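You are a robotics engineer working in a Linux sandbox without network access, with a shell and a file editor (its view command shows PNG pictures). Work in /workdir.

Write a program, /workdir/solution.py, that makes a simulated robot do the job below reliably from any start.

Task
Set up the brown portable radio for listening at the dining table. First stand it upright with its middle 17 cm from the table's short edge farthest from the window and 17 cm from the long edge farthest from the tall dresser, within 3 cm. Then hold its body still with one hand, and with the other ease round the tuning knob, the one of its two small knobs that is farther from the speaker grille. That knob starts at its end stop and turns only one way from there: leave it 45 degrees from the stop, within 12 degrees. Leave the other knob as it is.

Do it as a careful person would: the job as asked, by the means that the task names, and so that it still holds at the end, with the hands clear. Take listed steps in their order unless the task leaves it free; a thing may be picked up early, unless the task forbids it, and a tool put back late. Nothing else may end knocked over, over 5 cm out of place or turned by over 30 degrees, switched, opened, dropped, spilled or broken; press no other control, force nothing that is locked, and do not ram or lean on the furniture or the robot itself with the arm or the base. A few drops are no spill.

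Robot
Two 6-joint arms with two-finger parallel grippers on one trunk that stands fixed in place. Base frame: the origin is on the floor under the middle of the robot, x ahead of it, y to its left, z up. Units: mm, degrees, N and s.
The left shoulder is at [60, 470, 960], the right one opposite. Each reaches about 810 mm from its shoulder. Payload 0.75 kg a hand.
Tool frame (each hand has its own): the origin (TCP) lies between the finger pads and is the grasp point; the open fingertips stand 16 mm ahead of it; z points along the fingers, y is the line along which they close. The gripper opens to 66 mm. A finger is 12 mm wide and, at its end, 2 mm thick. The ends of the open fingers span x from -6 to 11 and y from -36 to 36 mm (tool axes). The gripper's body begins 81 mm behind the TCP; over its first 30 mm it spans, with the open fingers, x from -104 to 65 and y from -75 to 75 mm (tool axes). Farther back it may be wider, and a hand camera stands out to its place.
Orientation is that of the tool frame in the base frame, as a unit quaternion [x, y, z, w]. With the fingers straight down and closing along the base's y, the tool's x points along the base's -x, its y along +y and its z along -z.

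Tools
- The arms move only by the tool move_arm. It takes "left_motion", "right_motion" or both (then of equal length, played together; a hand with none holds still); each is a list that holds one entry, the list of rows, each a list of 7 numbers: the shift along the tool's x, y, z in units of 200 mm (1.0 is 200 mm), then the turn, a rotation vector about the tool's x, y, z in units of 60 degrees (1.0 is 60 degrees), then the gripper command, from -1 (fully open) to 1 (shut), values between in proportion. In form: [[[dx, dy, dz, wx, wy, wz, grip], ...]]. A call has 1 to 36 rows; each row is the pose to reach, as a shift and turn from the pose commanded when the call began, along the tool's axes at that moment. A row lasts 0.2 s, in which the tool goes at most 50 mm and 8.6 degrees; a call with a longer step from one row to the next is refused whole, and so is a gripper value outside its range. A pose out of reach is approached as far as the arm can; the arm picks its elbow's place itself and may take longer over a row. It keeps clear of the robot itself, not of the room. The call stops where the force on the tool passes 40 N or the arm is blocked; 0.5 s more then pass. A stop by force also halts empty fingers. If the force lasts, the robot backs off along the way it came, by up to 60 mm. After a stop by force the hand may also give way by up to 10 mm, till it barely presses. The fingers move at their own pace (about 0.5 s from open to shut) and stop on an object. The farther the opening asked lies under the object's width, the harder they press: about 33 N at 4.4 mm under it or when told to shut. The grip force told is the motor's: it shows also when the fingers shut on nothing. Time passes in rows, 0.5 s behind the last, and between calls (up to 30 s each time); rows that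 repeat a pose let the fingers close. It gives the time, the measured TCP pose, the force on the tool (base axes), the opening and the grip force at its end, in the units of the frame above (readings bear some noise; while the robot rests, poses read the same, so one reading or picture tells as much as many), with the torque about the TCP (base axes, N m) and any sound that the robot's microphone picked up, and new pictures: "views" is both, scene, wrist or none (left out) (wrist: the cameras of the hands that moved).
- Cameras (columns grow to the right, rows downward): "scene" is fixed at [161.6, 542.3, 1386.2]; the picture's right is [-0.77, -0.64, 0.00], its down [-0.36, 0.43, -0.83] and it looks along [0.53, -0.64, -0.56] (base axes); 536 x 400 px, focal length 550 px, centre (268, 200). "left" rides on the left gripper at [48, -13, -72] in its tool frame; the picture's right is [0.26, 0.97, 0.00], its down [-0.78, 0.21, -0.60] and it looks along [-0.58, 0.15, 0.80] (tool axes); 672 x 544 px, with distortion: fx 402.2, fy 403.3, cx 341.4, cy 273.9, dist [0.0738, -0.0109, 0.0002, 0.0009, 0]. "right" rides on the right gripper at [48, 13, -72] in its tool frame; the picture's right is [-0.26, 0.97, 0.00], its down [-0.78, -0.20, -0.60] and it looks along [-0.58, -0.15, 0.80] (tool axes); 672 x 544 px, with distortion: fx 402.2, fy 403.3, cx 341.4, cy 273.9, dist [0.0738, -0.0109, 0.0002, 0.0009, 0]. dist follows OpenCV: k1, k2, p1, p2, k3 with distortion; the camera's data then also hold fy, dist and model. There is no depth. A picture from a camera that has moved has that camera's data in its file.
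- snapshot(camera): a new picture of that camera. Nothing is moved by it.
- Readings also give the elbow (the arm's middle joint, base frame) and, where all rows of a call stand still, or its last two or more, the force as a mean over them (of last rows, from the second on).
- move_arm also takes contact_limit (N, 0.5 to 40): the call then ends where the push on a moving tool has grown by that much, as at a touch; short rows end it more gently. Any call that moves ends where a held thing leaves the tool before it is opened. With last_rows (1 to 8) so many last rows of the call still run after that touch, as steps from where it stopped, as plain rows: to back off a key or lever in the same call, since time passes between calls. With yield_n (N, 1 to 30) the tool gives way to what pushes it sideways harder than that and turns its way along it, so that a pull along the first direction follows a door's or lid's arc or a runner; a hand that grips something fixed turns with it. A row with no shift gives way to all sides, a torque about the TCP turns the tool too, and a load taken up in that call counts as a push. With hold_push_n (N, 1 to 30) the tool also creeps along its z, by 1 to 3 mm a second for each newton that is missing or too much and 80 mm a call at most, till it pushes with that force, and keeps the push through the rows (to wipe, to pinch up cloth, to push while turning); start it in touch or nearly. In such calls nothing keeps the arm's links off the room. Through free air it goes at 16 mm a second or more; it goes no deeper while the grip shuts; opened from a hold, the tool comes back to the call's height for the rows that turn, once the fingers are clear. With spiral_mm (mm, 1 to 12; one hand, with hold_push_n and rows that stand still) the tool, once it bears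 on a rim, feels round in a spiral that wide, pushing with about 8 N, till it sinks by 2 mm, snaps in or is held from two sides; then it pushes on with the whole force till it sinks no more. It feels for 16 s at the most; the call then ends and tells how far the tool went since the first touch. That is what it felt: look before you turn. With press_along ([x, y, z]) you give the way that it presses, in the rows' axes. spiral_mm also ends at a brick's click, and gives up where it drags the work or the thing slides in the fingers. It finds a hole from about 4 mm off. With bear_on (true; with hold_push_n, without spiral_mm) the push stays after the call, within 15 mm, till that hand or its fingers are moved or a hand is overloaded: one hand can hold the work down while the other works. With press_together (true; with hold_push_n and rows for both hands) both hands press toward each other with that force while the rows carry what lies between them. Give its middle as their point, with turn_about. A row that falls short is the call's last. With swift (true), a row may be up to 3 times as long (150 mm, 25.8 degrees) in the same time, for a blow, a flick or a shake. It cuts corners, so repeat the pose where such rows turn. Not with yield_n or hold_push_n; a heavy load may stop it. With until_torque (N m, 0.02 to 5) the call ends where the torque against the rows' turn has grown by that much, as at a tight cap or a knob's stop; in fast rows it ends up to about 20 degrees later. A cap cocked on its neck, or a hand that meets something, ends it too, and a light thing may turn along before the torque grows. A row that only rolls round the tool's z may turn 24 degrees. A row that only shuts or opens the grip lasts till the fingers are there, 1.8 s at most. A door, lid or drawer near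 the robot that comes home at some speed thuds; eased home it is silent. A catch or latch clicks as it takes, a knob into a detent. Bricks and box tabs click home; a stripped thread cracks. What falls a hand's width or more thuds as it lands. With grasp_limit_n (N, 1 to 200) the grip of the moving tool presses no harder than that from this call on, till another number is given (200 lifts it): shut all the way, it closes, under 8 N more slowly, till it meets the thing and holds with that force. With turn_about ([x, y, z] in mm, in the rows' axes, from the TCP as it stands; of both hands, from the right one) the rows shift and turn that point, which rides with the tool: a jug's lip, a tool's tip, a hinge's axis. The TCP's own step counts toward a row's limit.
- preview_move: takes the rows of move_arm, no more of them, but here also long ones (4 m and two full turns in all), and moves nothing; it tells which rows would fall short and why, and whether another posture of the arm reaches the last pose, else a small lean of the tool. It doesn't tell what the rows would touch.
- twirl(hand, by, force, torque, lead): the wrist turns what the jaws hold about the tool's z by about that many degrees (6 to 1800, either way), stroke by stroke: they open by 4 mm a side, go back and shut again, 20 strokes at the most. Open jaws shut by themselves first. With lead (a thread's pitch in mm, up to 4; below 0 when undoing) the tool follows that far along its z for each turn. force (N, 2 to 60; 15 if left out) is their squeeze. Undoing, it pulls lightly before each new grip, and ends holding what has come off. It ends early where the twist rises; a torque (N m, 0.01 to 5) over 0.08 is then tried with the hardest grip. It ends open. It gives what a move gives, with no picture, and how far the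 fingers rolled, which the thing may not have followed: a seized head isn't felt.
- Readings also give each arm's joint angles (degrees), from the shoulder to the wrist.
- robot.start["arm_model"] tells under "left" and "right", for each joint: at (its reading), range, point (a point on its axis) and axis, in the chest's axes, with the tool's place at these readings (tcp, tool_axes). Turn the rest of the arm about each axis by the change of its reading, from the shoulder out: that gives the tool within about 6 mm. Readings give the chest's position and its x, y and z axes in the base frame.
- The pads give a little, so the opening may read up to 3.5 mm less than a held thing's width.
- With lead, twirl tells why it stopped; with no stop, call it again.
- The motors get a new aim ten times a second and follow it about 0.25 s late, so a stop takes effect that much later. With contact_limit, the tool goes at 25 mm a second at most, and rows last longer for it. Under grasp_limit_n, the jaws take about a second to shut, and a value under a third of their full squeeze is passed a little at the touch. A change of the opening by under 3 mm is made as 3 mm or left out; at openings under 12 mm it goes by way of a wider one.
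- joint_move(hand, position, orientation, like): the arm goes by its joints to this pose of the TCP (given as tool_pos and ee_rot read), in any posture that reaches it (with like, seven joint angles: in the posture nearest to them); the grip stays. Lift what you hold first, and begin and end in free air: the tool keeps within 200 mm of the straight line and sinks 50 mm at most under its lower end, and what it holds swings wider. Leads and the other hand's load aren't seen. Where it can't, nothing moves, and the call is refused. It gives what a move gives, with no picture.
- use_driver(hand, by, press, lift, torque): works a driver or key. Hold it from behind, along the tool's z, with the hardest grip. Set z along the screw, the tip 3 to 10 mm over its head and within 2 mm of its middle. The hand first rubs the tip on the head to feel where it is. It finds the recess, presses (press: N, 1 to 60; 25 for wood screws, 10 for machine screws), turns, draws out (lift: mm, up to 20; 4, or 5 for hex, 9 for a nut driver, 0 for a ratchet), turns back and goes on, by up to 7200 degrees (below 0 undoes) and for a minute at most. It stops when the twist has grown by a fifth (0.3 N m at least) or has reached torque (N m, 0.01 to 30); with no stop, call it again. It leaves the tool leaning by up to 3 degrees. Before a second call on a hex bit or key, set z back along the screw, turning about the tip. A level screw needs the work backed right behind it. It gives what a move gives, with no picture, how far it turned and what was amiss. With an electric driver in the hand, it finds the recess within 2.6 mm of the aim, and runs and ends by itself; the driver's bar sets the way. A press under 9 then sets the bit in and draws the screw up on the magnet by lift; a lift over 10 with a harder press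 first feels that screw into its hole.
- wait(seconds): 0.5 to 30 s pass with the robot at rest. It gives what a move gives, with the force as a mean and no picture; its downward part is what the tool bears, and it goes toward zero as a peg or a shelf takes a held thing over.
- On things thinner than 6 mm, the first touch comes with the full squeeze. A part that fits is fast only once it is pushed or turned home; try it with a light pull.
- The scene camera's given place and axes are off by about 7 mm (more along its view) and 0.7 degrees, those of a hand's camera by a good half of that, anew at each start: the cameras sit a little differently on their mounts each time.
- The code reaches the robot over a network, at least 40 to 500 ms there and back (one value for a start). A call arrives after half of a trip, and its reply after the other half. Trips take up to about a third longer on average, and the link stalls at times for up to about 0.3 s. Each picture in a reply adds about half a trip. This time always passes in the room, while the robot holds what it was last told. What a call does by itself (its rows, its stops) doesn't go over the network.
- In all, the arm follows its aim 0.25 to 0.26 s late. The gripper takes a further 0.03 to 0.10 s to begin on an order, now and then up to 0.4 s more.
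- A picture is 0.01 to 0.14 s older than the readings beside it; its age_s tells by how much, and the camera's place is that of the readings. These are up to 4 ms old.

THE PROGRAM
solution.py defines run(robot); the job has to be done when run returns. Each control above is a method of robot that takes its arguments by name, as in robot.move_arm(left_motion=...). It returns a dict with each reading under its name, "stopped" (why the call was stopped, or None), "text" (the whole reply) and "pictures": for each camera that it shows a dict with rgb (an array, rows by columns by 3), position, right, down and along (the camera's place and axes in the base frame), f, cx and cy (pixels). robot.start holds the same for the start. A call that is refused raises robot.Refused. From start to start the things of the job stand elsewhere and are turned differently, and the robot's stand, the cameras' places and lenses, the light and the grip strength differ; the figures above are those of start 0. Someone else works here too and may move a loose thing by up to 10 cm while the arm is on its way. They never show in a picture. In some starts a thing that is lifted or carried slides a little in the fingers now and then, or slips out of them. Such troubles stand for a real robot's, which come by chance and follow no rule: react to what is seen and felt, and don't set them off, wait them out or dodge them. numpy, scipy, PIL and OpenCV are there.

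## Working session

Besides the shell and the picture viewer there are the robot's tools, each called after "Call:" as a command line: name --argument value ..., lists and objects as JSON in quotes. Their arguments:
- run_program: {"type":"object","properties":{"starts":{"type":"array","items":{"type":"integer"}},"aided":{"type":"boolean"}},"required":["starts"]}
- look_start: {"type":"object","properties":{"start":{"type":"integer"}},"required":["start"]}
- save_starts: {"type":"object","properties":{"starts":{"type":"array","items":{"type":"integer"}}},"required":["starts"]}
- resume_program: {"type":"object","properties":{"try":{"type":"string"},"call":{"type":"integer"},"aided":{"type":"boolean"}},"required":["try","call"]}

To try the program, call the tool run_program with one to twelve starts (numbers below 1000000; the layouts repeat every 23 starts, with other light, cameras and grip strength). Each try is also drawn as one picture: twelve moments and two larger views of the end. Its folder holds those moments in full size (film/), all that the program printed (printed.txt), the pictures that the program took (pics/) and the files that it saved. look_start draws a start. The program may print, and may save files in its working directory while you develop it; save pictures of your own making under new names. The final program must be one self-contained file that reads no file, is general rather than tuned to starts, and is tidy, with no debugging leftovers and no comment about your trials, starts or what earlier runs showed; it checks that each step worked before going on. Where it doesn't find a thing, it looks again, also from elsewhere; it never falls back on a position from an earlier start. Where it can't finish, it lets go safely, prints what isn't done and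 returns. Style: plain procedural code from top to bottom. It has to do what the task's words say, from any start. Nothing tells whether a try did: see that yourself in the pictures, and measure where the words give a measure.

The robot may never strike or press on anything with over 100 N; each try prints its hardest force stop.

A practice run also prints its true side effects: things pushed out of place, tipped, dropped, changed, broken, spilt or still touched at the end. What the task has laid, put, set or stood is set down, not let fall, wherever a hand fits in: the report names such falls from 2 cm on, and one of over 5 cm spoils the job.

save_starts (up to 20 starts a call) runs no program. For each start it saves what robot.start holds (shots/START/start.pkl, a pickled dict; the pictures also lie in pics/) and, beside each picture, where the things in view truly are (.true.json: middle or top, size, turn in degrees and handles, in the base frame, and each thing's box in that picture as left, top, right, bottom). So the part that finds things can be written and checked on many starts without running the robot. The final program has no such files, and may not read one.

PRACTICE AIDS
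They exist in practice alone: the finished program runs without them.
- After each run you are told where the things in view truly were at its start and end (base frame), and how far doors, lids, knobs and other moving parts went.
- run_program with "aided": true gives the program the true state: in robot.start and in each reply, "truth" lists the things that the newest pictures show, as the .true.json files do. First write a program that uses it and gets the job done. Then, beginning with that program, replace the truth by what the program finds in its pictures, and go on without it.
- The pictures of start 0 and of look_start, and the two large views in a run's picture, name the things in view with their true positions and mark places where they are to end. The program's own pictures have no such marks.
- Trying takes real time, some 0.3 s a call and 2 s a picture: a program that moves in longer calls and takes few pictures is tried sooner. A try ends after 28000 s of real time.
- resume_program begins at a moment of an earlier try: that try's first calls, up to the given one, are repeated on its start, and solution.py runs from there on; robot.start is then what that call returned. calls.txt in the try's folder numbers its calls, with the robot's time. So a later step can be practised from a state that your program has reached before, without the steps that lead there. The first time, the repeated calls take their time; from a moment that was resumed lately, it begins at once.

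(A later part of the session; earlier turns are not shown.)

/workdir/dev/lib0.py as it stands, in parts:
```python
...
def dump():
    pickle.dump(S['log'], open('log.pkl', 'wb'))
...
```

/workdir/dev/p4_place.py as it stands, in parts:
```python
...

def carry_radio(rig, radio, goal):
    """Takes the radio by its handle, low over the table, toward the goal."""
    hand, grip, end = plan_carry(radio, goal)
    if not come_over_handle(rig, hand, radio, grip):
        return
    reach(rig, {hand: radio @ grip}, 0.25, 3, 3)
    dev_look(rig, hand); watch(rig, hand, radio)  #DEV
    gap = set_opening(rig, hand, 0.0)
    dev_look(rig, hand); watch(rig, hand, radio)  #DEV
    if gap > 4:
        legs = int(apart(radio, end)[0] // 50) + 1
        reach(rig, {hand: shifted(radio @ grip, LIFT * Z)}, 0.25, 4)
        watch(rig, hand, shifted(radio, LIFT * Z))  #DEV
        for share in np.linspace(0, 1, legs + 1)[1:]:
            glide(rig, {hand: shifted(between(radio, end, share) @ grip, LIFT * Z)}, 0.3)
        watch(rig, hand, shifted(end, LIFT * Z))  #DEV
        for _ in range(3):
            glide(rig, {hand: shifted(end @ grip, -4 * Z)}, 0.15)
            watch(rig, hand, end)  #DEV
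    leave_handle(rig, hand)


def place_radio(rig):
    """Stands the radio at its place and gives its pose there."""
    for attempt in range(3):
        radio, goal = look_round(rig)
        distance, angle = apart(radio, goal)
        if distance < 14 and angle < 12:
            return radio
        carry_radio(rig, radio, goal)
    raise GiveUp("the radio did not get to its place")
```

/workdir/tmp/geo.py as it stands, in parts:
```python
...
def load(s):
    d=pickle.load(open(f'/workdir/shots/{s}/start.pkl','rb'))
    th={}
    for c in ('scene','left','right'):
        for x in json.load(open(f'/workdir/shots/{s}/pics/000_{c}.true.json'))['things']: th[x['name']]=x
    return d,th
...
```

```bash
cd /workdir; cut -c1-260 runs/005_start2/notes.txt | sed -e 's/place_radio/P/g; s/carry_radio/C/g; s/glide<//' | head -70
```

```text
[0 0.0]    truth [600.0, -22.0, 856.0] 0.00 0 760.00 [0.0, 0.0]
[1 0.0]    truth [600.0, -22.0, 856.0] 0.00 0 760.00 [0.0, 0.0]
[1 0.0] mount left 1 0.97 [-4.1 -2.   3.7]
[2 0.0]    truth [600.0, -22.0, 856.0] 0.00 0 760.00 [0.0, 0.0]
[2 0.0] mount right 1 1.00 [ 2.3  0.9 -2.5]
[3 1.9]   play<run left n=3 at [ 224.    66.2 1091.3] err [ 2.4 -3.7 -8.7] [ 0.6  0.  -0.1] F [9.0, -21.4, 7.6] T [-0.39, -0.07, -0.05] gap 66.00 0.10 q [68, 18, 60, 0, 104, 68]  
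[3 1.9]   play<run right n=3 at [ 258.5 -158.3 1090.1] err [ 2.7  2.3 -9.9] [-1.1  0.7  0.1] F [1.3, -0.5, -9.0] T [0.23, -0.29, 0.02] gap 66.00 0.10 q [57, 4, 80, 0, 99, 57]  
[4 4.0]   play<look_round left n=7 at [ 168.1  220.9 1126.8] err [-1.9  0.9  6.8] [-0.6 -0.2  0.4] F [3.8, -11.8, 8.8] T [-0.35, -0.21, 0.02] gap 66.00 0.10 q [66, -16, 94, 0, 101, 32]  
[4 4.0]   play<look_round right n=7 at [ 168.8 -219.8 1126.5] err [-1.2  0.2  6.5] [ 1.1 -1.  -0.6] F [6.2, 11.2, 7.1] T [0.46, -0.03, -0.06] gap 66.00 0.10 q [67, -16, 94, 0, 100, 32]  
[5 4.0]    truth [600.0, -22.0, 856.0] 0.00 0 760.00 [0.0]
[6 4.0]    truth [600.0, -22.0, 856.0] 0.00 0 760.00 [0.0]
[6 4.0] mount left 2 0.99 [-4.6 -2.3  3.3]
[7 4.0]    truth [600.0, -22.0, 856.0] 0.00 0 760.00 [0.0]
[7 4.0] mount right 2 0.99 [ 2.1  1.4 -2.9]
[7 4.0] search scene sure 112 0.88 0.82 seen off [595.7 -16.7 767.6] [-0.2  0.8 -0.3]
[7 4.0] search left sure 125 0.98 0.93 seen off [585.9 -29.6 749.7] [-0.1  1.9 -0.6]
[7 4.0] search right sure 118 0.92 0.81 seen off [599.5 -13.5 750.4] [0.4 2.  0.6]
[7 4.0] survey [593.7 -19.9] -0.21 goal [431.4  64.9] corner yaw -40.70 off [162.3 -84.8]
[7 4.0] plan 67.09 right 45 30 1.00
[8 9.9]   play<reach right n=13 at [ 440.   -98.4 1040.5] err [-5.7 -1.5  1.5] [-0.2  0.7  0.2] F [-11.4, -11.0, -3.8] T [-0.26, 0.29, -0.17] gap 66.00 0.10 q [50, 25, 62, -20, 75, -48]  
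[9 9.9]    truth [600.0, -22.0, 856.0] 0.00 0 760.00 [0.0, 0.0]
[9 9.9] sight right sure 112 0.93 0.83 seen off [-9.  -4.  -2.4] [ 0.1  0.8 -0.6] [7.8 1. ]
[10 12.3]   play<reach right n=7 at [562.6 -39.5 996.7] err [-1.2  1.2 -1.1] [-0.3  0.2  0.2] F [-16.8, -13.6, -2.3] T [-0.35, 0.28, -0.02] gap 36.00 0.00 q [39, 35, 64, 3, 31, -64]  
[11 13.4]   play<reach right n=2 at [566.9 -38.3 980.2] err [3.1 2.4 7.4] [ 0.6 -0.8  0.2] F [3.1, 4.2, 6.3] T [-0.33, 0.23, 0.04] gap 36.00 0.10 q [39, 36, 66, 4, 26, -66]  
[12 14.4]   play<reach right n=2 at [564.9 -41.6 970.2] err [ 1.1 -0.9 -2.6] [0.1 0.1 0. ] F [5.2, 3.2, 6.0] T [-0.18, 0.4, 0.01] gap 36.00 0.00 q [39, 36, 67, 4, 26, -66]  
[13 14.4]    truth [600.0, -22.0, 856.0] 0.00 0 760.00 [0.0, 0.0]
[13 14.4] watch left sure 111 0.87 0.85 seen off [ 0.1 -0.  -0.1] [0.1 0.1 0.2]
[14 16.6]   play<reach right n=6 at [591.2 -21.1 942.9] err [-0.3 -2.8 -2.3] [-0.3  0.2 -0.1] F [-21.3, -17.7, -2.3] T [0.3, -0.24, -0.01] gap 36.00 0.00 q [39, 46, 55, 3, 29, -65]  
[15 17.7]   play<reach right n=2 at [591.3 -18.5 943. ] err [-0.1 -0.2 -2.3] [-0.5  0.2 -0. ] F [-20.3, -17.5, -1.3] T [0.07, 0.06, -0.01] gap 36.00 0.00 q [39, 46, 54, 3, 30, -64]  
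[16 17.7]    truth [600.0, -22.0, 856.0] 0.00 0 760.00 [0.0, 0.0]
[17 17.7]    truth [600.0, -22.0, 856.0] 0.00 0 760.00 [0.0, 0.0]
[17 17.7] watch left sure 107 0.84 0.79 seen off [-0.3  0.2  0.4] [ 0.  -0.   0.2]
[18 19.7]   play<set_opening<C right n=2 at [590.6 -17.5 942.7] err [-0.7  1.  -0.2] [0.3 0.2 0. ] F [-13.4, -10.8, -0.4] T [0.13, -0.02, -0.04] gap 9.00 24.20 q [39, 46, 54, 3, 30, -65]  
[19 19.7]    truth [600.0, -22.0, 856.0] 0.00 0 760.00 [0.0, 0.0]
[20 19.7]    truth [600.0, -22.0, 856.0] 0.00 0 760.00 [0.0, 0.0]
[20 19.7] watch left sure 109 0.85 0.80 seen off [ 1.  -0.6 -0.9] [ 0.3  0.4 -0.1]
[21 21.6]   play<reach right n=3 at [588.  -18.  943.1] err [ -3.4   0.3 -22.2] [-1.5  1.6  0.3] F [-28.0, -22.3, -11.7] T [0.37, -0.35, -0.03] gap 9.00 23.80 q [39, 46, 53, 3, 33, -65]  
[22 22.8]   play<reach right n=3 at [589.6 -19.2 944. ] err [ -1.8  -0.9 -21.3] [-1.4  1.6 -0.1] F [-8.8, -7.0, -12.7] T [-0.33, 0.34, 0.01] gap 9.00 24.20 q [39, 46, 53, 3, 33, -64]  
[23 24.1]   play<reach right n=3 at [592.5 -19.2 949. ] err [  1.1  -0.9 -16.3] [-0.7  1.1 -0.4] F [8.2, 6.7, -13.7] T [-0.26, 0.48, 0.01] gap 9.00 24.40 q [39, 46, 52, 3, 32, -64]  
[24 25.4]   play<reach right n=3 at [593.1 -19.7 949.2] err [  1.6  -1.4 -16.1] [-0.8  0.8 -0.2] F [20.9, 15.9, -17.8] T [-0.17, 0.41, 0.0] gap 9.00 24.10 q [39, 46, 52, 3, 32, -64]  
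[25 25.4]    truth [604.0, -20.0, 862.0] 2.00 3 759.00 [0.0, 0.0]
[25 25.4] watch left sure 104 0.81 0.79 seen off [  4.    2.6 -13.2] [ 2.7 -0.8  1.8]
[26 26.9]   play<C right n=6 at [589.7 -15.8 947.4] err [ 38.9 -18.5 -17.9] [-1.2  0.3 -4.5] F [-8.4, -5.9, -3.4] T [0.26, -0.36, 0.06] gap 9.00 23.90 q [39, 46, 53, 3, 32, -65] stopped in row 3 (right hand): the force on the tool passed its li
[27 29.6]   play<C right n=10 at [524.2  11.2 950.7] err [ 14.2 -12.5 -14.6] [-0.7  1.2 -2.1] F [21.5, 14.1, -0.7] T [-0.27, 0.21, -0.09] gap 9.00 24.00 q [44, 39, 66, 10, 27, -73]  ['stops so far: 1, the hardest at 40 N']
[28 31.6]   play<C right n=7 at [464.3  48.7 947.9] err [ -5.    4.  -17.4] [-1.2  1.2  0.1] F [18.3, 18.3, -11.1] T [0.28, -0.15, -0.25] gap 9.20 24.20 q [49, 36, 71, 14, 25, -77]  ['stops so far: 1, the hardest at 40 N']
[29 33.1]   play<C right n=5 at [447.3  53.2 943.8] err [ 18.5 -12.4 -21.5] [-0.9  2.5 -3.7] F [-14.1, -17.8, -5.7] T [0.94, -0.28, -0.23] gap 8.80 23.60 q [50, 35, 73, 17, 24, -80] stopped in row 5 (right hand): the force on the tool passed it
[30 33.1]    truth [492.0, 44.0, 869.0] 7.00 25 752.00 [0.0, 0.0]
[30 33.1] watch left UNSURE 33 0.26 0.25 seen off [26.8  2.3 11.9] [-2.  -4.6 -0.5]
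[31 33.1]    truth [492.0, 44.0, 869.0] 7.00 25 752.00 [0.0, 0.0]
[31 33.1] watch scene UNSURE 27 0.21 0.20 seen off [141.8 -29.5 -14.5] [ 1.2 -2.9  8.3]
[32 35.8]   play<C right n=6 at [441.4  61.  945.1] err [12.6 -4.7  3.8] [ 0.2 -0.7 -0.5] F [13.5, 7.8, 4.5] T [-0.26, 0.33, -0.03] gap 8.70 24.00 q [51, 35, 74, 22, 21, -88]  ['stops so far: 2, the hardest at 40 N']
[33 35.8]    truth [487.0, 49.0, 873.0] 6.00 27 751.00 [0.0, 0.0]
[33 35.8] watch left UNSURE 29 0.23 0.25 seen off [27.9 -2.4 45.7] [-2.3 -6.1 -4.2]
[34 35.8]    truth [487.0, 49.0, 873.0] 6.00 27 751.00 [0.0, 0.0]
[34 35.8] watch scene UNSURE 35 0.27 0.25 seen off [138.1 -44.5  12.4] [ 3.7 -9.2  0.4]
[35 38.0]   play<C right n=3 at [426.3  67.8 937.4] err [-2.4  2.1 -3.9] [ 0.2  0.2 -0.2] F [9.9, 3.8, -0.7] T [0.71, 0.07, -0.15] gap 8.50 24.00 q [52, 35, 76, 22, 19, -86]  ['stops so far: 2, the hardest at 40 N']
[36 38.0]    truth [475.0, 61.0, 868.0] 9.00 30 751.00 [0.0, 0.0]
[36 38.0] watch left UNSURE 36 0.28 0.26 seen off [41.7 -4.9 23.7] [-1.6 -3.5 -6.9]
[37 38.0]    truth [475.0, 61.0, 868.0] 9.00 30 751.00 [0.0, 0.0]
[37 38.0] watch scene UNSURE 40 0.31 0.28 seen off [113.6  -9.6  55.3] [-3.  -7.8 -1.1]
[38 39.9]   play<C right n=2 at [424.8  67.7 936.5] err [-3.9  2.  -4.8] [ 0.   0.8 -0. ] F [2.4, 1.3, -4.3] T [1.03, -0.34, -0.38] gap 8.50 23.90 q [52, 35, 76, 22, 20, -87]  ['stops so far: 2, the hardest at 40 N']
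[39 39.9]    truth [474.0, 61.0, 867.0] 9.00 30 751.00 [0.0, 0.0]
[39 39.9] watch left UNSURE 33 0.26 0.25 seen off [40.7 -5.  23.7] [-0.7 -4.6 -6.5]
[40 39.9]    truth [474.0, 61.0, 867.0] 9.00 30 751.00 [0.0, 0.0]
[40 39.9] watch scene UNSURE 34 0.27 0.25 seen off [132.6 -22.    6.2] [ 3.6 -6.9  0.3]
[41 42.0]   play<set_opening<leave_handle right n=2 at [419.7  69.6 935.1] err [-5.   1.9 -1.4] [-0.9 -0.9  1.9] F [2.0, 4.2, -4.0] T [0.29, -0.33, -0.14] gap 35.90 0.20 q [53, 35, 76, 23, 21, -89]  ['stops so far: 2, the hardest at 40 N']
[42 43.7]   play<leave_handle right n=5 at [394.9  31.4 968.5] err [-1.9  2.7 -4. ] [-0.4  0.1  0.2] F [13.1, 16.1, -2.3] T [-0.11, 0.04, 0.04] gap 35.50 0.10 q [52, 24, 87, 24, 21, -91]  ['stops so far: 2, the hardest at 40 N']
[43 43.7]    truth [354.0, 37.0, 814.0] 1.00 98 755.00 [0.0, -0.0]
[44 45.2]   play<leave_handle right n=3 at [ 359.8   27.5 1024.1] err [ 3.  -1.2  1.6] [ 0.3 -0.5 -0.2] F [11.3, 14.2, -2.0] T [0.32, -0.17, -0.1] gap 35.50 0.00 q [56, 16, 89, 13, 24, -77]  ['stops so far: 2, the hardest at 40 N']
[45 49.7]   play<look_round left n=19 at [ 169.2  220.6 1124.9] err [-0.8  0.6  4.9] [-0.6 -0.2 -0.2] F [-0.9, -1.7, 6.7] T [0.35, 0.15, 0.02] gap 66.00 0.00 q [66, -16, 94, 0, 101, 31]  ['stops so far: 2, the hardest at 40 N']
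```

View /workdir/runs/005_start2/film.png

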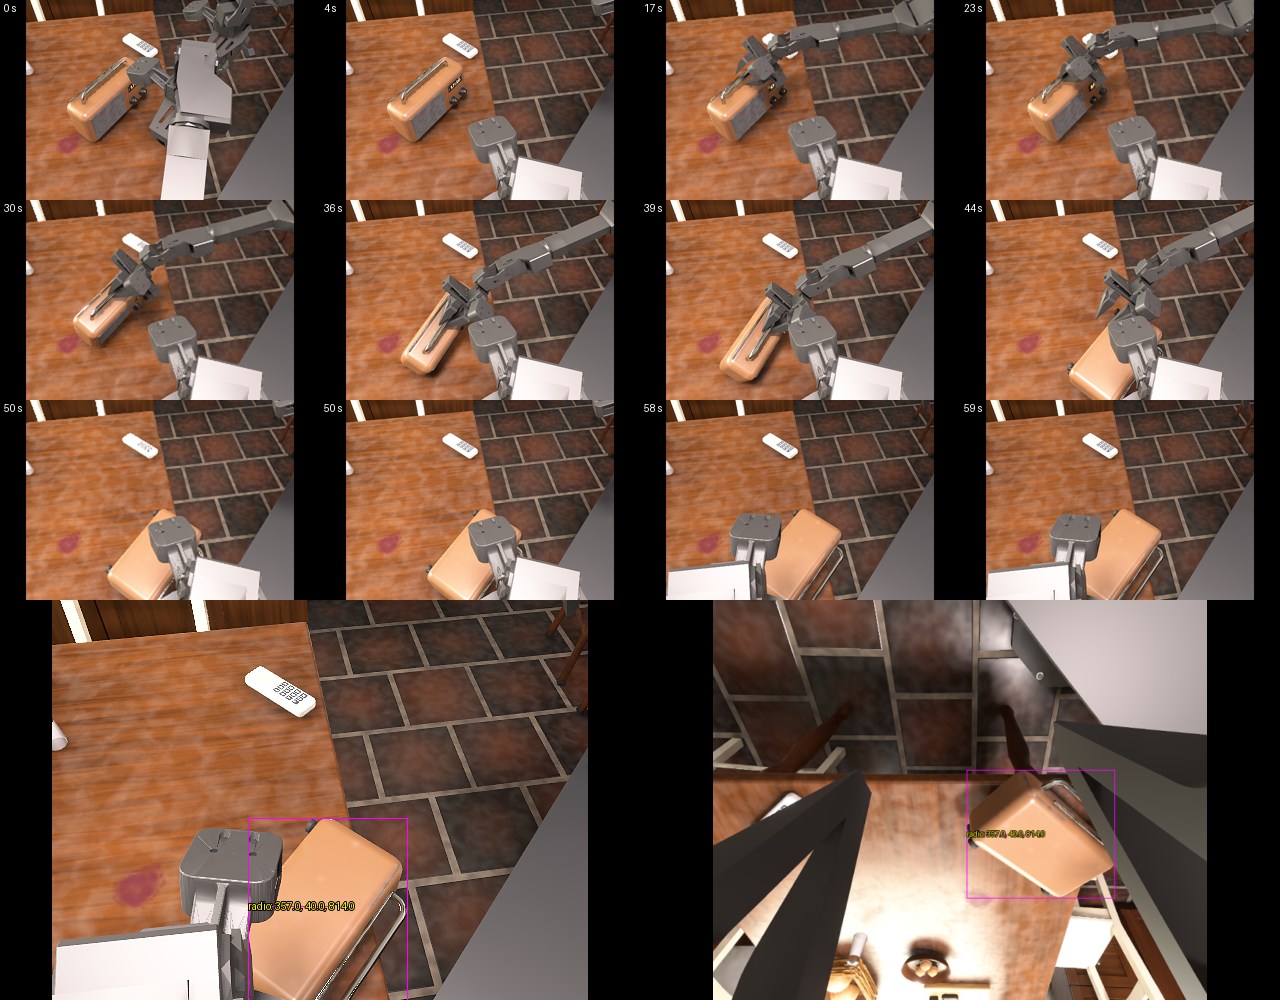

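```bash
cd /workdir; cat > tmp/n.sh <<'E'
#!/bin/bash
sed -e 's/place_radio/P/g; s/carry_radio/C/g; s/glide<//; s/play<//; s/\[.stops so far[^]]*\]//; s/ T \[[^]]*\]//; s/\.0\b//g; s/  */ /g' $1/notes.txt | cut -c1-${2:-200}
E
chmod +x tmp/n.sh; tmp/n.sh runs/005_start4 | sed -n '12,62p'; python3 - <<'E'
import pickle
l=pickle.load(open('/workdir/runs/005_start2/log.pkl','rb'))
for e in l:
    if e['call'] in (25,30): print(e['r']['text'])
E
```

```text
[6 4.1] mount left 2 0.95 [-1.6 -0.6 0.9]
[7 4.1] truth [531, 116, 856] 0.00 0 760.00 [0]
[7 4.1] mount right 2 0.93 [-1. -0.2 -3.3]
[7 4.1] search scene sure 125 0.98 0.93 seen off [531.3 106. 756.9] [ 0.1 0.4 -0.2]
[7 4.1] search left sure 121 0.95 0.94 seen off [559.7 128.1 779.8] [ 2.5 -3.5 0.7]
[7 4.1] search right sure 112 0.88 0.83 seen off [536.5 101.1 733.6] [-2.6 2. -0.4]
[7 4.1] survey [542.5 111.7] -0.08 goal [461.6 69.2] corner yaw -45.36 off [80.9 42.5]
[7 4.1] plan 22.97 left 10 30 1.00
[8 8.7] reach left n=10 at [ 390.2 193.2 1048.5] err [-5.6 3.3 3. ] [-0.6 0.4 -0.2] F [-8.3, 5.9, -2.5] gap 66.00 0.10 q [46, 0, 94, -15, 66, -30] 
[9 8.7] truth [531, 116, 856] 0.00 0 760.00 [0, 0]
[9 8.7] sight left sure 95 0.86 0.83 seen off [-11.4 -1. -5.5] [ 1.3 1.2 -1.1] [6.1 2.1]
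[10 10.6] reach left n=5 at [ 537.5 132.4 1008.4] err [ 2.3 -0.2 -1.2] [ 0.3 -0.2 0.3] F [-18.2, 9.8, -6.2] gap 36.00 0.10 q [30, 30, 61, 18, 66, -68] 
[11 11.6] reach left n=2 at [536.5 131.4 989.6] err [ 1.2 -1.2 5. ] [-0.3 -0.3 -0.4] F [1.5, -2, 5.5] gap 36.00 0.10 q [30, 30, 65, 20, 62, -70] 
[12 12.5] reach left n=2 at [535.8 132.5 983. ] err [ 0.6 -0.1 -1.5] [-0.2 0.1 -0.1] F [4.7, -1.9, 6] gap 36.00 0.10 q [30, 30, 66, 20, 62, -70] 
[13 12.5] truth [531, 116, 856] 0.00 0 760.00 [0, 0]
[13 12.5] watch right sure 112 0.88 0.83 seen off [ 0.4 -0.1 -0.5] [-0.3 0.1 -0.2]
[14 14.5] reach left n=6 at [540.2 113.2 942.4] err [-1.8 3.1 -3.8] [ 0.3 0.7 -0.1] F [-15.4, 11.4, -2.3] gap 36.00 0.10 q [32, 35, 65, 20, 58, -69] 
[15 15.4] reach left n=2 at [542.6 109.6 945.4] err [ 0.7 -0.5 -0.8] [ 0.2 -0.1 0.3] F [-10.6, 8, -0.2] gap 36.00 0.00 q [32, 36, 64, 19, 58, -68] 
[16 15.4] truth [531, 116, 856] 0.00 0 760.00 [0, 0]
[17 15.4] truth [531, 116, 856] 0.00 0 760.00 [0, 0]
[17 15.4] watch right sure 114 0.89 0.82 seen off [ 0.3 -0.2 -0.4] [-0.3 0.1 -0.2]
[18 16.9] set_opening<C left n=2 at [542.6 109.3 945.4] err [-0. -0.3 -0. ] [ 0.1 -0.1 0. ] F [-9.7, 5.9, 2.2] gap 11.60 30.40 q [32, 36, 64, 19, 58, -69] 
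[19 16.9] truth [536, 116, 857] 0.00 3 759.00 [0, 0]
[20 16.9] truth [536, 116, 857] 0.00 3 759.00 [0, 0]
[20 16.9] watch right sure 114 0.89 0.83 seen off [4.9 0. 1.3] [0.1 1.8 0.1]
[21 18.4] reach left n=3 at [538.9 110.5 949.5] err [ -3. 0.4 -16.7] [ 1.3 1.2 -0.6] F [-25, 14.3, -13.8] gap 11.70 29.90 q [32, 36, 63, 18, 61, -68] 
[22 19.6] reach left n=3 at [542.1 111.1 956.1] err [ 0.2 1. -10. ] [ 0.9 0.9 -0.3] F [-11, 6.7, -13.5] gap 11.60 29.80 q [32, 36, 61, 18, 62, -68] 
[23 20.5] reach left n=2 at [543.9 110.3 956.3] err [ 1.9 0.2 -9.8] [0.5 0.7 0.4] F [17.1, -9, -9.9] gap 11.60 30.10 q [32, 36, 62, 18, 61, -67] 
[24 21.5] reach left n=2 at [542.1 110.8 952.4] err [ 0.1 0.7 -13.8] [0.7 1. 0. ] F [32.2, -20.3, -10.7] gap 11.60 29.40 q [32, 36, 62, 18, 61, -68] 
[25 21.5] truth [537, 116, 864] 0.00 2 764.00 [0, 0]
[25 21.5] watch right sure 114 0.89 0.83 seen off [ 5.9 0.2 -11.5] [-1. 0.3 0.1]
[26 22.7] C left n=7 at [534.4 107.4 945.3] err [ 32.6 18.6 -20.9] [ 1.1 2.1 -10.2] F [-21.5, 10.7, -10.3] gap 11.70 30.00 q [33, 36, 63, 18, 60, -67] stopped in row 3 (left hand): the force on the to
[27 25.9] C left n=13 at [473.7 76.9 948.3] err [ 12. 9.4 -17.9] [1.7 0.8 0.5] F [17.3, -11.7, -4.3] gap 11.70 29.90 q [44, 26, 80, 0, 46, -30] 
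[28 25.9] truth [475, 90, 860] 22.00 6 758.00 [0, 0]
[28 25.9] watch right sure 89 0.79 0.75 seen off [ 28.6 6.4 -16.5] [-0.2 -4.8 1.6]
[29 27.5] C left n=4 at [462.1 67.9 950.2] err [0.4 0.4 8. ] [-0.2 -1. 0.3] F [13.5, -8.8, 0.2] gap 11.70 30.20 q [46, 24, 83, 0, 42, -28] 
[30 27.5] truth [468, 85, 863] 23.00 10 757.00 [0, 0]
[30 27.5] watch right sure 76 0.68 0.61 seen off [25.7 6.5 -6.1] [-1. -0.7 3.9]
[31 28.8] C left n=2 at [460.1 66. 950.8] err [-1.6 -1.5 8.6] [-0.9 -0.4 0.1] F [9.6, -5.8, 3] gap 11.70 30.20 q [46, 24, 83, 1, 42, -29] 
[32 28.8] truth [466, 84, 864] 24.00 10 757.00 [0, 0]
[32 28.8] watch right UNSURE 71 0.63 0.58 seen off [23.3 5.6 -5.2] [-0.7 -1. 4.2]
[33 28.8] truth [466, 84, 864] 24.00 10 757.00 [0, 0]
[33 28.8] watch scene sure 96 0.75 0.74 seen off [25.8 -4. -1. ] [ 3.6 -8.3 3.2]
[34 30.3] C left n=2 at [460.4 66.3 950.8] err [-1.3 -1.2 8.7] [-0.8 -0.6 0.2] F [-4.5, 7.1, 0.5] gap 11.70 30.30 q [46, 24, 83, 1, 42, -28] 
[35 30.3] truth [467, 84, 863] 24.00 10 757.00 [0, 0]
[35 30.3] watch right UNSURE 73 0.64 0.53 seen off [ 40.9 10.5 -20.5] [-2.4 0.5 2.1]
[36 30.3] truth [467, 84, 863] 24.00 10 757.00 [0, 0]
[36 30.3] watch scene sure 102 0.80 0.77 seen off [27.3 -5.9 -2.2] [ 3.5 -7.6 3. ]
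[37 32] set_opening<leave_handle left n=2 at [459. 64.6 950.9] err [-1.4 -1.8 0.1] [-0.2 0. -0.1] F [-2.5, 5, 1.3] gap 35.80 0.40 q [46, 24, 83, 1, 42, -28] 
[38 33.6] leave_handle left n=5 at [439.7 84.6 989.3] err [ -0. -5.9 -12.1] [ 0.5 0.7 -0.6] F [12, -13.9, -0.3] gap 35.80 0.10 q [46, 17, 86, 1, 47, -29] 
[39 33.6] truth [479, 93, 856] 23.00 1 760.00 [0, 0]
t: 25.4
left_tool_pos: [167.9, 221.3, 1126.6]
left_ee_rot: [0.297, 0.955, -0.004, 0.002]
left_ft_force: [4.4, -13.2, 7.3]
left_wrist_torque: [-0.32, -0.24, 0.07]
left_finger_gap: 66.0
left_finger_force: 0.1
left_joint angles: [66.5, -15.8, 0.0, 94.0, 0.1, 101.3, 31.8]
left_elbow: [49.9, 492.0, 1265.0]
right_tool_pos: [607.2, -23.8, 949.5]
right_ee_rot: [0.704, -0.575, 0.072, -0.411]
right_ft_force: [20.9, 15.9, -17.8]
right_wrist_torque: [-0.17, 0.41, 0.0]
right_finger_gap: 9.0
right_finger_force: 24.1
right_joint angles: [38.8, 46.3, 0.0, 52.2, 2.7, 32.3, -64.4]
right_elbow: [261.0, -307.9, 1123.9]
right joints allow a turn about the tool's z of: [240.0, -110.0]
chest position: [0.2, -0.0, 959.9]
chest axes: [[1.0, 0.0, -0.0002], [0.0, 1.0, 0.0], [0.0002, 0.0, 1.0]]
t: 33.1
left_tool_pos: [168.0, 221.1, 1126.6]
left_ee_rot: [0.297, 0.955, -0.005, 0.003]
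left_ft_force: [0.6, -3.2, 2.6]
left_wrist_torque: [0.36, 0.1, 0.03]
left_finger_gap: 66.0
left_finger_force: 0.1
left_joint angles: [66.5, -15.8, 0.0, 94.0, 0.1, 101.2, 31.8]
left_elbow: [49.9, 492.0, 1265.0]
right_tool_pos: [461.2, 49.0, 946.2]
right_ee_rot: [0.776, -0.474, -0.005, -0.416]
right_ft_force: [-14.1, -17.8, -5.7]
right_wrist_torque: [0.94, -0.28, -0.23]
right_finger_gap: 8.8
right_finger_force: 23.6
right_joint angles: [50.2, 35.2, 0.0, 73.1, 17.2, 23.9, -79.7]
right_elbow: [202.1, -300.0, 1170.8]
right joints allow a turn about the tool's z of: [250.0, -90.0]
chest position: [0.1, -0.0, 959.9]
chest axes: [[1.0, 0.0, -0.0001], [0.0, 1.0, 0.0], [0.0001, 0.0, 1.0]]
stops so far: 2, the hardest at 40 N
stopped in row 5 (right hand): the force on the tool passed its limit at 40 N (the readings are from after the stop); the commanded pose is now the measured one
```

```bash
cd /workdir; cat > dev/x1.py <<'E'
import numpy as np
from scipy.spatial.transform import Rotation
np.set_printoptions(precision=1,suppress=True)
def run(robot):
    S={'r':robot.start}
    out=open('notes.txt','w')
    def step(h,d,g,n=2,**kw):
        R=Rotation.from_quat(S['r'][h+'_ee_rot']).as_matrix(); v=R.T@np.array(d,float)/200
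        rows=[[*(v*(k+1)/n),0,0,0,g] for k in range(n)]
        p0=np.array(S['r'][h+'_tool_pos'])
        r=S['r']=robot.move_arm(**{h+'_motion':[[[float(x) for x in q] for q in rows]]},**kw)
        print(h,d,kw or '','moved',np.array(r[h+'_tool_pos'])-p0,'z',r[h+'_tool_pos'][2],'F',r[h+'_ft_force'],r[h+'_finger_gap'],[l for l in r['text'].split('\n') if not l.startswith(('t:','left','right','chest'))] or '',file=out)
    S['r']=robot.wait(seconds=0.5)
    for dz in [3]*8+[0,0]+[-3]*8+[30,0,0,3,3,-30,0,0]: step('right',[0,0,dz],-1)
    for dz in [0]+[4]*9+[0,0,30,0,0,10,10,0]: step('left',[0,0,dz],1)
    r=robot.wait(seconds=2); print(r['left_ft_force'],file=out); S['r']=r
    robot.snapshot(camera='scene')
    for dz in [-4]*12: step('left',[0,0,dz],1)
E
cp dev/x1.py solution.py; sed -n 15,22p runs/005_start4/calls.txt | cut -c1-200
```

```text
15 15.4 s move_arm
16 15.5 s snapshot
17 15.6 s snapshot
18 16.9 s move_arm
19 17.0 s snapshot
20 17.1 s snapshot
21 18.4 s move_arm
22 19.6 s move_arm
```

Call:
resume_program --try "005_start4" --call 18 --aided true

```text
start 4: the program ran to its end; ended at 76 s after 59 calls; force stops 0; side effects: radio is still touched; picture: runs/006_start4/film.png
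truly, at the start (base frame, mm): radio middle [531.0, 116.0, 856.0], turned -90.0 degrees; dining table top [1061.0, 283.0, 760.0], turned -135.0 degrees; radio tuning knob middle [480.0, 17.0, 816.0], turned to 0.0 degrees (shut 0.0, open 270.0); radio volume knob middle [480.0, 64.0, 816.0], turned to 0.0 degrees (shut 0.0, open 270.0)
truly, at the end (base frame, mm): radio middle [537.0, 117.0, 876.0], turned -90.0 degrees; dining table top [1061.0, 283.0, 760.0], turned -135.0 degrees; radio tuning knob middle [485.0, 17.0, 839.0], turned to 0.0 degrees (shut 0.0, open 270.0); radio volume knob middle [485.0, 64.0, 838.0], turned to 0.0 degrees (shut 0.0, open 270.0); cordless phone middle [783.0, -146.0, 773.0], turned -95.0 degrees
truly, parts that move: radio tuning knob turns from 0 (shut) to 270 (open) degrees: 0 at the start, 0 to 0 on the way, 0 at the end; radio volume knob turns from 0 (shut) to 270 (open) degrees: 0 at the start, 0 to 0 on the way, 0 at the end
```

```bash
cd /workdir; cat runs/006_start4/notes.txt
```

```text
right [0, 0, 3]  moved [-0.4 -1.3  0.3] z 1128.5 F [3.7, 6.2, -1.4] 66.0 
right [0, 0, 3]  moved [-0.7 -1.3  1. ] z 1129.5 F [-0.7, -0.8, -9.6] 66.0 
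right [0, 0, 3]  moved [-0.2 -0.4  3.2] z 1132.7 F [0.8, -1.6, -10.1] 66.0 
right [0, 0, 3]  moved [ 0.  -0.3  3.5] z 1136.2 F [0.3, -3.2, -10.3] 66.0 
right [0, 0, 3]  moved [-0.2  0.   4.4] z 1140.6 F [-1.4, -3.2, -10.4] 66.0 
right [0, 0, 3]  moved [-0.3 -0.7  4.1] z 1144.7 F [-3.3, -5.3, -11.0] 66.0 
right [0, 0, 3]  moved [-0.2 -0.4  4.2] z 1148.9 F [-2.7, -6.6, -11.6] 66.0 
right [0, 0, 3]  moved [-0.2 -0.6  3.2] z 1152.1 F [-3.3, -6.6, -11.6] 66.0 
right [0, 0, 0]  moved [0.  0.  0.2] z 1152.3 F [-3.5, -7.5, -12.2] 66.0 
right [0, 0, 0]  moved [0. 0. 0.] z 1152.3 F [-3.4, -7.0, -11.5] 66.0 
right [0, 0, -3]  moved [ 0.5  1.  -0.1] z 1152.2 F [1.7, 5.3, 8.9] 66.0 
right [0, 0, -3]  moved [ 0.3  0.6 -2.7] z 1149.5 F [2.7, 5.1, 9.1] 66.0 
right [0, 0, -3]  moved [ 0.2  0.3 -3.1] z 1146.4 F [3.5, 6.5, 9.5] 66.0 
right [0, 0, -3]  moved [ 0.3  0.8 -4.1] z 1142.3 F [2.8, 7.5, 8.7] 66.0 
right [0, 0, -3]  moved [ 0.2  0.4 -3.7] z 1138.6 F [3.6, 8.8, 9.0] 66.0 
right [0, 0, -3]  moved [-0.2 -0.1 -4.2] z 1134.4 F [4.2, 11.9, 10.6] 66.0 
right [0, 0, -3]  moved [ 0.5  0.6 -3.9] z 1130.5 F [5.1, 11.6, 9.9] 66.0 
right [0, 0, -3]  moved [ 0.1  0.6 -2.4] z 1128.1 F [4.3, 10.7, 9.8] 66.0 
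right [0, 0, 30]  moved [-2.5 -5.  30.6] z 1158.7 F [-3.6, -9.2, -12.1] 66.0 
right [0, 0, 0]  moved [0.2 0.2 0.5] z 1159.2 F [-3.1, -10.5, -11.8] 66.0 
right [0, 0, 0]  moved [0. 0. 0.] z 1159.2 F [-3.5, -9.6, -13.0] 66.0 
right [0, 0, 3]  moved [-0.3 -0.6  2.8] z 1162.0 F [-5.3, -10.4, -13.2] 66.0 
right [0, 0, 3]  moved [-0.3 -0.5  3.4] z 1165.4 F [-3.2, -10.5, -13.1] 66.0 
right [0, 0, -30]  moved [  2.5   5.  -30.6] z 1134.8 F [5.2, 11.3, 10.2] 66.0 
right [0, 0, 0]  moved [-0.1 -0.1 -0.7] z 1134.1 F [4.7, 11.6, 9.1] 66.0 
right [0, 0, 0]  moved [0. 0. 0.] z 1134.1 F [5.6, 11.9, 10.5] 66.0 
left [0, 0, 0]  moved [0. 0. 0.] z 943.5 F [-9.8, 6.4, 1.5] 11.6 
left [0, 0, 4]  moved [-0.2  0.   0. ] z 943.5 F [-13.9, 8.4, -4.1] 11.6 
left [0, 0, 4]  moved [-1.5  0.  -0.2] z 943.3 F [-20.9, 12.1, -8.5] 11.7 
left [0, 0, 4]  moved [-1.   0.2  0.1] z 943.4 F [-23.3, 14.6, -12.0] 11.6 
left [0, 0, 4]  moved [0.  0.3 0.2] z 943.6 F [-23.5, 13.4, -13.1] 11.6 
left [0, 0, 4]  moved [-0.6  0.4  0.8] z 944.4 F [-22.4, 14.3, -14.2] 11.6 
left [0, 0, 4]  moved [-0.4  0.1  1.9] z 946.3 F [-21.3, 12.4, -15.6] 11.6 
left [0, 0, 4]  moved [0.2 0.1 2.3] z 948.6 F [-19.0, 12.3, -14.6] 11.6 
left [0, 0, 4]  moved [ 0.6 -0.2  4.4] z 953.0 F [-20.2, 11.4, -15.9] 11.6 
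left [0, 0, 4]  moved [0.2 0.4 4. ] z 957.0 F [-19.5, 13.1, -15.3] 11.6 
left [0, 0, 0]  moved [0.1 0.  0.4] z 957.4 F [-20.8, 12.5, -15.5] 11.6 
left [0, 0, 0]  moved [0. 0. 0.] z 957.4 F [-20.7, 12.7, -16.6] 11.6 
left [0, 0, 30]  moved [-0.3 -0.3 23. ] z 980.4 F [-14.8, 8.3, -17.5] 11.6 
left [0, 0, 0]  moved [0.  0.2 0.9] z 981.3 F [-17.1, 9.5, -18.1] 11.6 
left [0, 0, 0]  moved [0. 0. 0.] z 981.3 F [-15.7, 10.2, -18.0] 11.6 
left [0, 0, 10]  moved [ 0.4 -0.3  9.4] z 990.7 F [-17.1, 10.3, -18.1] 11.6 
left [0, 0, 10]  moved [ 0.  -0.2 12.1] z 1002.8 F [-18.8, 10.5, -19.4] 11.6 
left [0, 0, 0]  moved [-0.1  0.1  0. ] z 1002.8 F [-14.9, 8.3, -17.4] 11.6 
[-14.2, 9.0, -17.7]
left [0, 0, -4]  moved [ 0.9 -0.4  0.2] z 1003.0 F [4.8, -4.2, -5.4] 11.6 
left [0, 0, -4]  moved [ 0.   0.2 -5.2] z 997.8 F [12.6, -8.6, -3.9] 11.6 
left [0, 0, -4]  moved [ 1.   0.7 -3.4] z 994.4 F [12.3, -8.4, -3.1] 11.6 
left [0, 0, -4]  moved [-0.1  0.6 -4.9] z 989.5 F [11.9, -7.5, -3.8] 11.6 
left [0, 0, -4]  moved [ 0.2 -0.1 -2.7] z 986.8 F [10.4, -6.6, -3.2] 11.6 
left [0, 0, -4]  moved [ 0.5 -0.1 -3. ] z 983.8 F [10.7, -6.6, -4.1] 11.6 
left [0, 0, -4]  moved [ 0.1 -0.4 -2.8] z 981.0 F [8.7, -6.0, -3.8] 11.6 
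left [0, 0, -4]  moved [-0.3  0.5 -4.3] z 976.7 F [10.1, -6.4, -4.2] 11.6 
left [0, 0, -4]  moved [-0.2  0.  -4.5] z 972.2 F [10.2, -7.3, -3.8] 11.6 
left [0, 0, -4]  moved [ 0.2 -0.2 -1.3] z 970.9 F [8.7, -5.3, -4.0] 11.6 
left [0, 0, -4]  moved [ 0.4  0.2 -4.3] z 966.6 F [6.7, -5.1, -3.3] 11.6 
left [0, 0, -4]  moved [-0.2  0.1 -3.2] z 963.4 F [6.6, -4.3, -2.8] 11.6 
```

```bash
cd /workdir; cat > solution.py <<'E'
import numpy as np, pickle
from scipy.spatial.transform import Rotation
np.set_printoptions(precision=1,suppress=True)
def run(robot):
    S={'r':robot.wait(seconds=0.5)}
    out=open('notes.txt','w'); L=[(None,S['r'])]
    def step(h,d,w=(0,0,0),n=2,g=1,**kw):
        R0=Rotation.from_quat(S['r'][h+'_ee_rot']); R=R0.as_matrix(); v=np.r_[R.T@np.array(d,float)/200,R.T@np.array(w,float)/60]
        rows=[[*(v*(k+1)/n),g] for k in range(n)]
        p0=np.array(S['r'][h+'_tool_pos'])
        r=S['r']=robot.move_arm(**{h+'_motion':[[[float(x) for x in q] for q in rows]]},**kw); L.append((v,r))
        print(d,w,n,'moved',np.array(r[h+'_tool_pos'])-p0,(Rotation.from_quat(r[h+'_ee_rot'])*R0.inv()).as_rotvec(degrees=True),'z',r[h+'_tool_pos'][2],'F',r[h+'_ft_force'],r[h+'_wrist_torque'],[l for l in r['text'].split('\n') if not l.startswith(('t:','left','right','chest'))] or '',file=out)
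    for k in range(3): step('left',[0,0,20],n=3)
    step('left',[0,0,0])
    step('left',[-50,0,0],n=6); step('left',[-50,0,0],n=6); step('left',[0,-50,0],n=6); step('left',[0,0,0],[0,0,10],n=6)
    step('left',[0,0,20],n=3); step('left',[0,0,10]); step('left',[-4,0,0]); step('left',[-4,0,0]); step('left',[0,0,10]); step('left',[0,0,0],[0,2,0]);step('left',[0,0,10])
    step('left',[50,0,0],n=6); step('left',[0,0,-20],n=3); step('left',[0,0,20],n=3); step('left',[0,0,-10],n=3); step('left',[0,0,-10],n=3)
    pickle.dump(L,open('steps.pkl','wb'))
E
```

```text
(no output)
```

Call:
resume_program --try "005_start4" --call 18 --aided true

```text
start 4: the program ran to its end; ended at 42 s after 21 calls; force stops 3, the hardest at 40 N; side effects: radio is still touched; picture: runs/007_start4/film.png
truly, at the start (base frame, mm): radio middle [531.0, 116.0, 856.0], turned -90.0 degrees; dining table top [1061.0, 283.0, 760.0], turned -135.0 degrees; radio tuning knob middle [480.0, 17.0, 816.0], turned to 0.0 degrees (shut 0.0, open 270.0); radio volume knob middle [480.0, 64.0, 816.0], turned to 0.0 degrees (shut 0.0, open 270.0)
truly, at the end (base frame, mm): radio middle [509.0, 75.0, 867.0], turned -82.0 degrees; radio tuning knob middle [470.0, -31.0, 832.0], turned to 0.0 degrees (shut 0.0, open 270.0); radio volume knob middle [464.0, 15.0, 830.0], turned to 0.0 degrees (shut 0.0, open 270.0); cordless phone middle [783.0, -146.0, 773.0], turned -95.0 degrees
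truly, parts that move: radio tuning knob turns from 0 (shut) to 270 (open) degrees: 0 at the start, 0 to 0 on the way, 0 at the end; radio volume knob turns from 0 (shut) to 270 (open) degrees: 0 at the start, 0 to 0 on the way, 0 at the end
```

```bash
cd /workdir; cat $(ls -d runs/0* | tail -1)/notes.txt
```

```text
[0, 0, 20] (0, 0, 0) 3 moved [-3.   1.   1.6] [ 1.2  1.3 -0.4] z 945.1 F [-22.6, 14.5, -14.4] [-0.24, -0.4, 0.1] 
[0, 0, 20] (0, 0, 0) 3 moved [ 0.3 -0.4 14.1] [0.3 0.5 0. ] z 959.2 F [-19.2, 11.2, -15.9] [-0.24, -0.37, 0.06] 
[0, 0, 20] (0, 0, 0) 3 moved [-0.8  0.2 13.9] [ 0.4  0.5 -0.1] z 973.1 F [-14.4, 7.9, -17.9] [-0.21, -0.34, 0.07] 
[0, 0, 0] (0, 0, 0) 2 moved [0.  0.1 0.1] [0. 0. 0.] z 973.2 F [-15.3, 8.1, -17.7] [-0.26, -0.39, 0.08] 
[-50, 0, 0] (0, 0, 0) 6 moved [-16.    0.9 -30. ] [ 1.7  2.6 -0.1] z 943.2 F [-23.5, 12.5, -9.4] [-0.12, -0.18, 0.15] ['stops so far: 1, the hardest at 40 N', 'stopped in row 4 (left hand): the force on the tool passed its limit at 40 N (the readings are from after the stop); the commanded pose is now the measured one']
[-50, 0, 0] (0, 0, 0) 6 moved [-41.7   0.8   0.7] [-0.5 -0.6  0.1] z 943.9 F [16.7, -11.3, 3.6] [0.04, 0.25, -0.12] ['stops so far: 1, the hardest at 40 N']
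[0, -50, 0] (0, 0, 0) 6 moved [  6.3 -39.7  16.3] [-0.3 -1.4  1.2] z 960.2 F [-14.3, 19.5, 2.2] [-0.29, -0.18, 0.12] ['stops so far: 1, the hardest at 40 N']
[0, 0, 0] [0, 0, 10] 6 moved [ 3.4 -1.8  0.7] [ 0.1 -0.2  9.8] z 960.9 F [13.3, -1.0, 15.1] [-0.01, 0.4, -0.12] ['stops so far: 1, the hardest at 40 N']
[0, 0, 20] (0, 0, 0) 3 moved [-9.7 -1.1 -0.7] [ 1.6  1.8 -0.6] z 960.2 F [-17.8, 19.0, -11.6] [-0.25, -0.31, 0.07] ['stops so far: 1, the hardest at 40 N']
[0, 0, 10] (0, 0, 0) 2 moved [-4.9 -4.6  1.4] [ 0.6  0.8 -0.7] z 961.6 F [-17.1, 14.5, -15.2] [-0.16, -0.19, 0.0] ['stops so far: 1, the hardest at 40 N']
[-4, 0, 0] (0, 0, 0) 2 moved [-1.5 -0.6 -2.7] [0.1 0.1 0.3] z 958.9 F [9.1, -7.8, -4.8] [0.34, 0.33, -0.06] ['stops so far: 1, the hardest at 40 N']
[-4, 0, 0] (0, 0, 0) 2 moved [-3.7 -1.1 -5.1] [ 0.2  0.2 -0.1] z 953.8 F [16.3, -15.1, -5.6] [0.37, 0.26, -0.09] ['stops so far: 1, the hardest at 40 N']
[0, 0, 10] (0, 0, 0) 2 moved [-2.5  2.3 -0.5] [0.9 0.8 0.1] z 953.3 F [-5.2, 5.3, -17.9] [-0.22, -0.24, 0.0] ['stops so far: 1, the hardest at 40 N']
[0, 0, 0] [0, 2, 0] 2 moved [-0.6 -0.7 10.4] [-0.8  1.2 -0.1] z 963.7 F [-13.2, 11.2, -17.0] [-0.01, -0.45, 0.06] ['stops so far: 1, the hardest at 40 N']
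[0, 0, 10] (0, 0, 0) 2 moved [0.  0.3 6.4] [ 0.1  0.2 -0.2] z 970.1 F [-10.4, 8.4, -17.7] [-0.07, -0.42, 0.01] ['stops so far: 1, the hardest at 40 N']
[50, 0, 0] (0, 0, 0) 6 moved [51.1  0.8 14.8] [-0.7 -0.7  0.3] z 984.9 F [-28.1, 21.0, -19.1] [0.02, -0.36, 0.11] ['stops so far: 1, the hardest at 40 N']
[0, 0, -20] (0, 0, 0) 3 moved [ 0.   1.3 -9.1] [1.1 0.7 0. ] z 975.8 F [-13.1, 10.3, -11.6] [-0.19, -0.24, 0.08] ['stops so far: 2, the hardest at 40 N', 'stopped in row 1 (left hand): the force on the tool passed its limit at 40 N (the readings are from after the stop); the commanded pose is now the measured one']
[0, 0, 20] (0, 0, 0) 3 moved [-0.9  2.5  7.3] [ 1.1  0.9 -0.1] z 983.1 F [0.7, -0.1, -5.3] [-0.03, -0.09, 0.06] ['stops so far: 3, the hardest at 40 N', 'stopped in row 3 (left hand): the force on the tool passed its limit at 40 N (the readings are from after the stop); the commanded pose is now the measured one']
[0, 0, -10] (0, 0, 0) 3 moved [ -1.    1.  -18.1] [0.7 0.8 0.2] z 965.0 F [10.3, -7.1, -4.3] [0.27, 0.21, -0.04] ['stops so far: 3, the hardest at 40 N']
[0, 0, -10] (0, 0, 0) 3 moved [  0.6   0.1 -10.1] [ 0.1 -0.1 -0.1] z 954.9 F [9.4, -7.2, -3.6] [0.36, 0.16, -0.05] ['stops so far: 3, the hardest at 40 N']
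```

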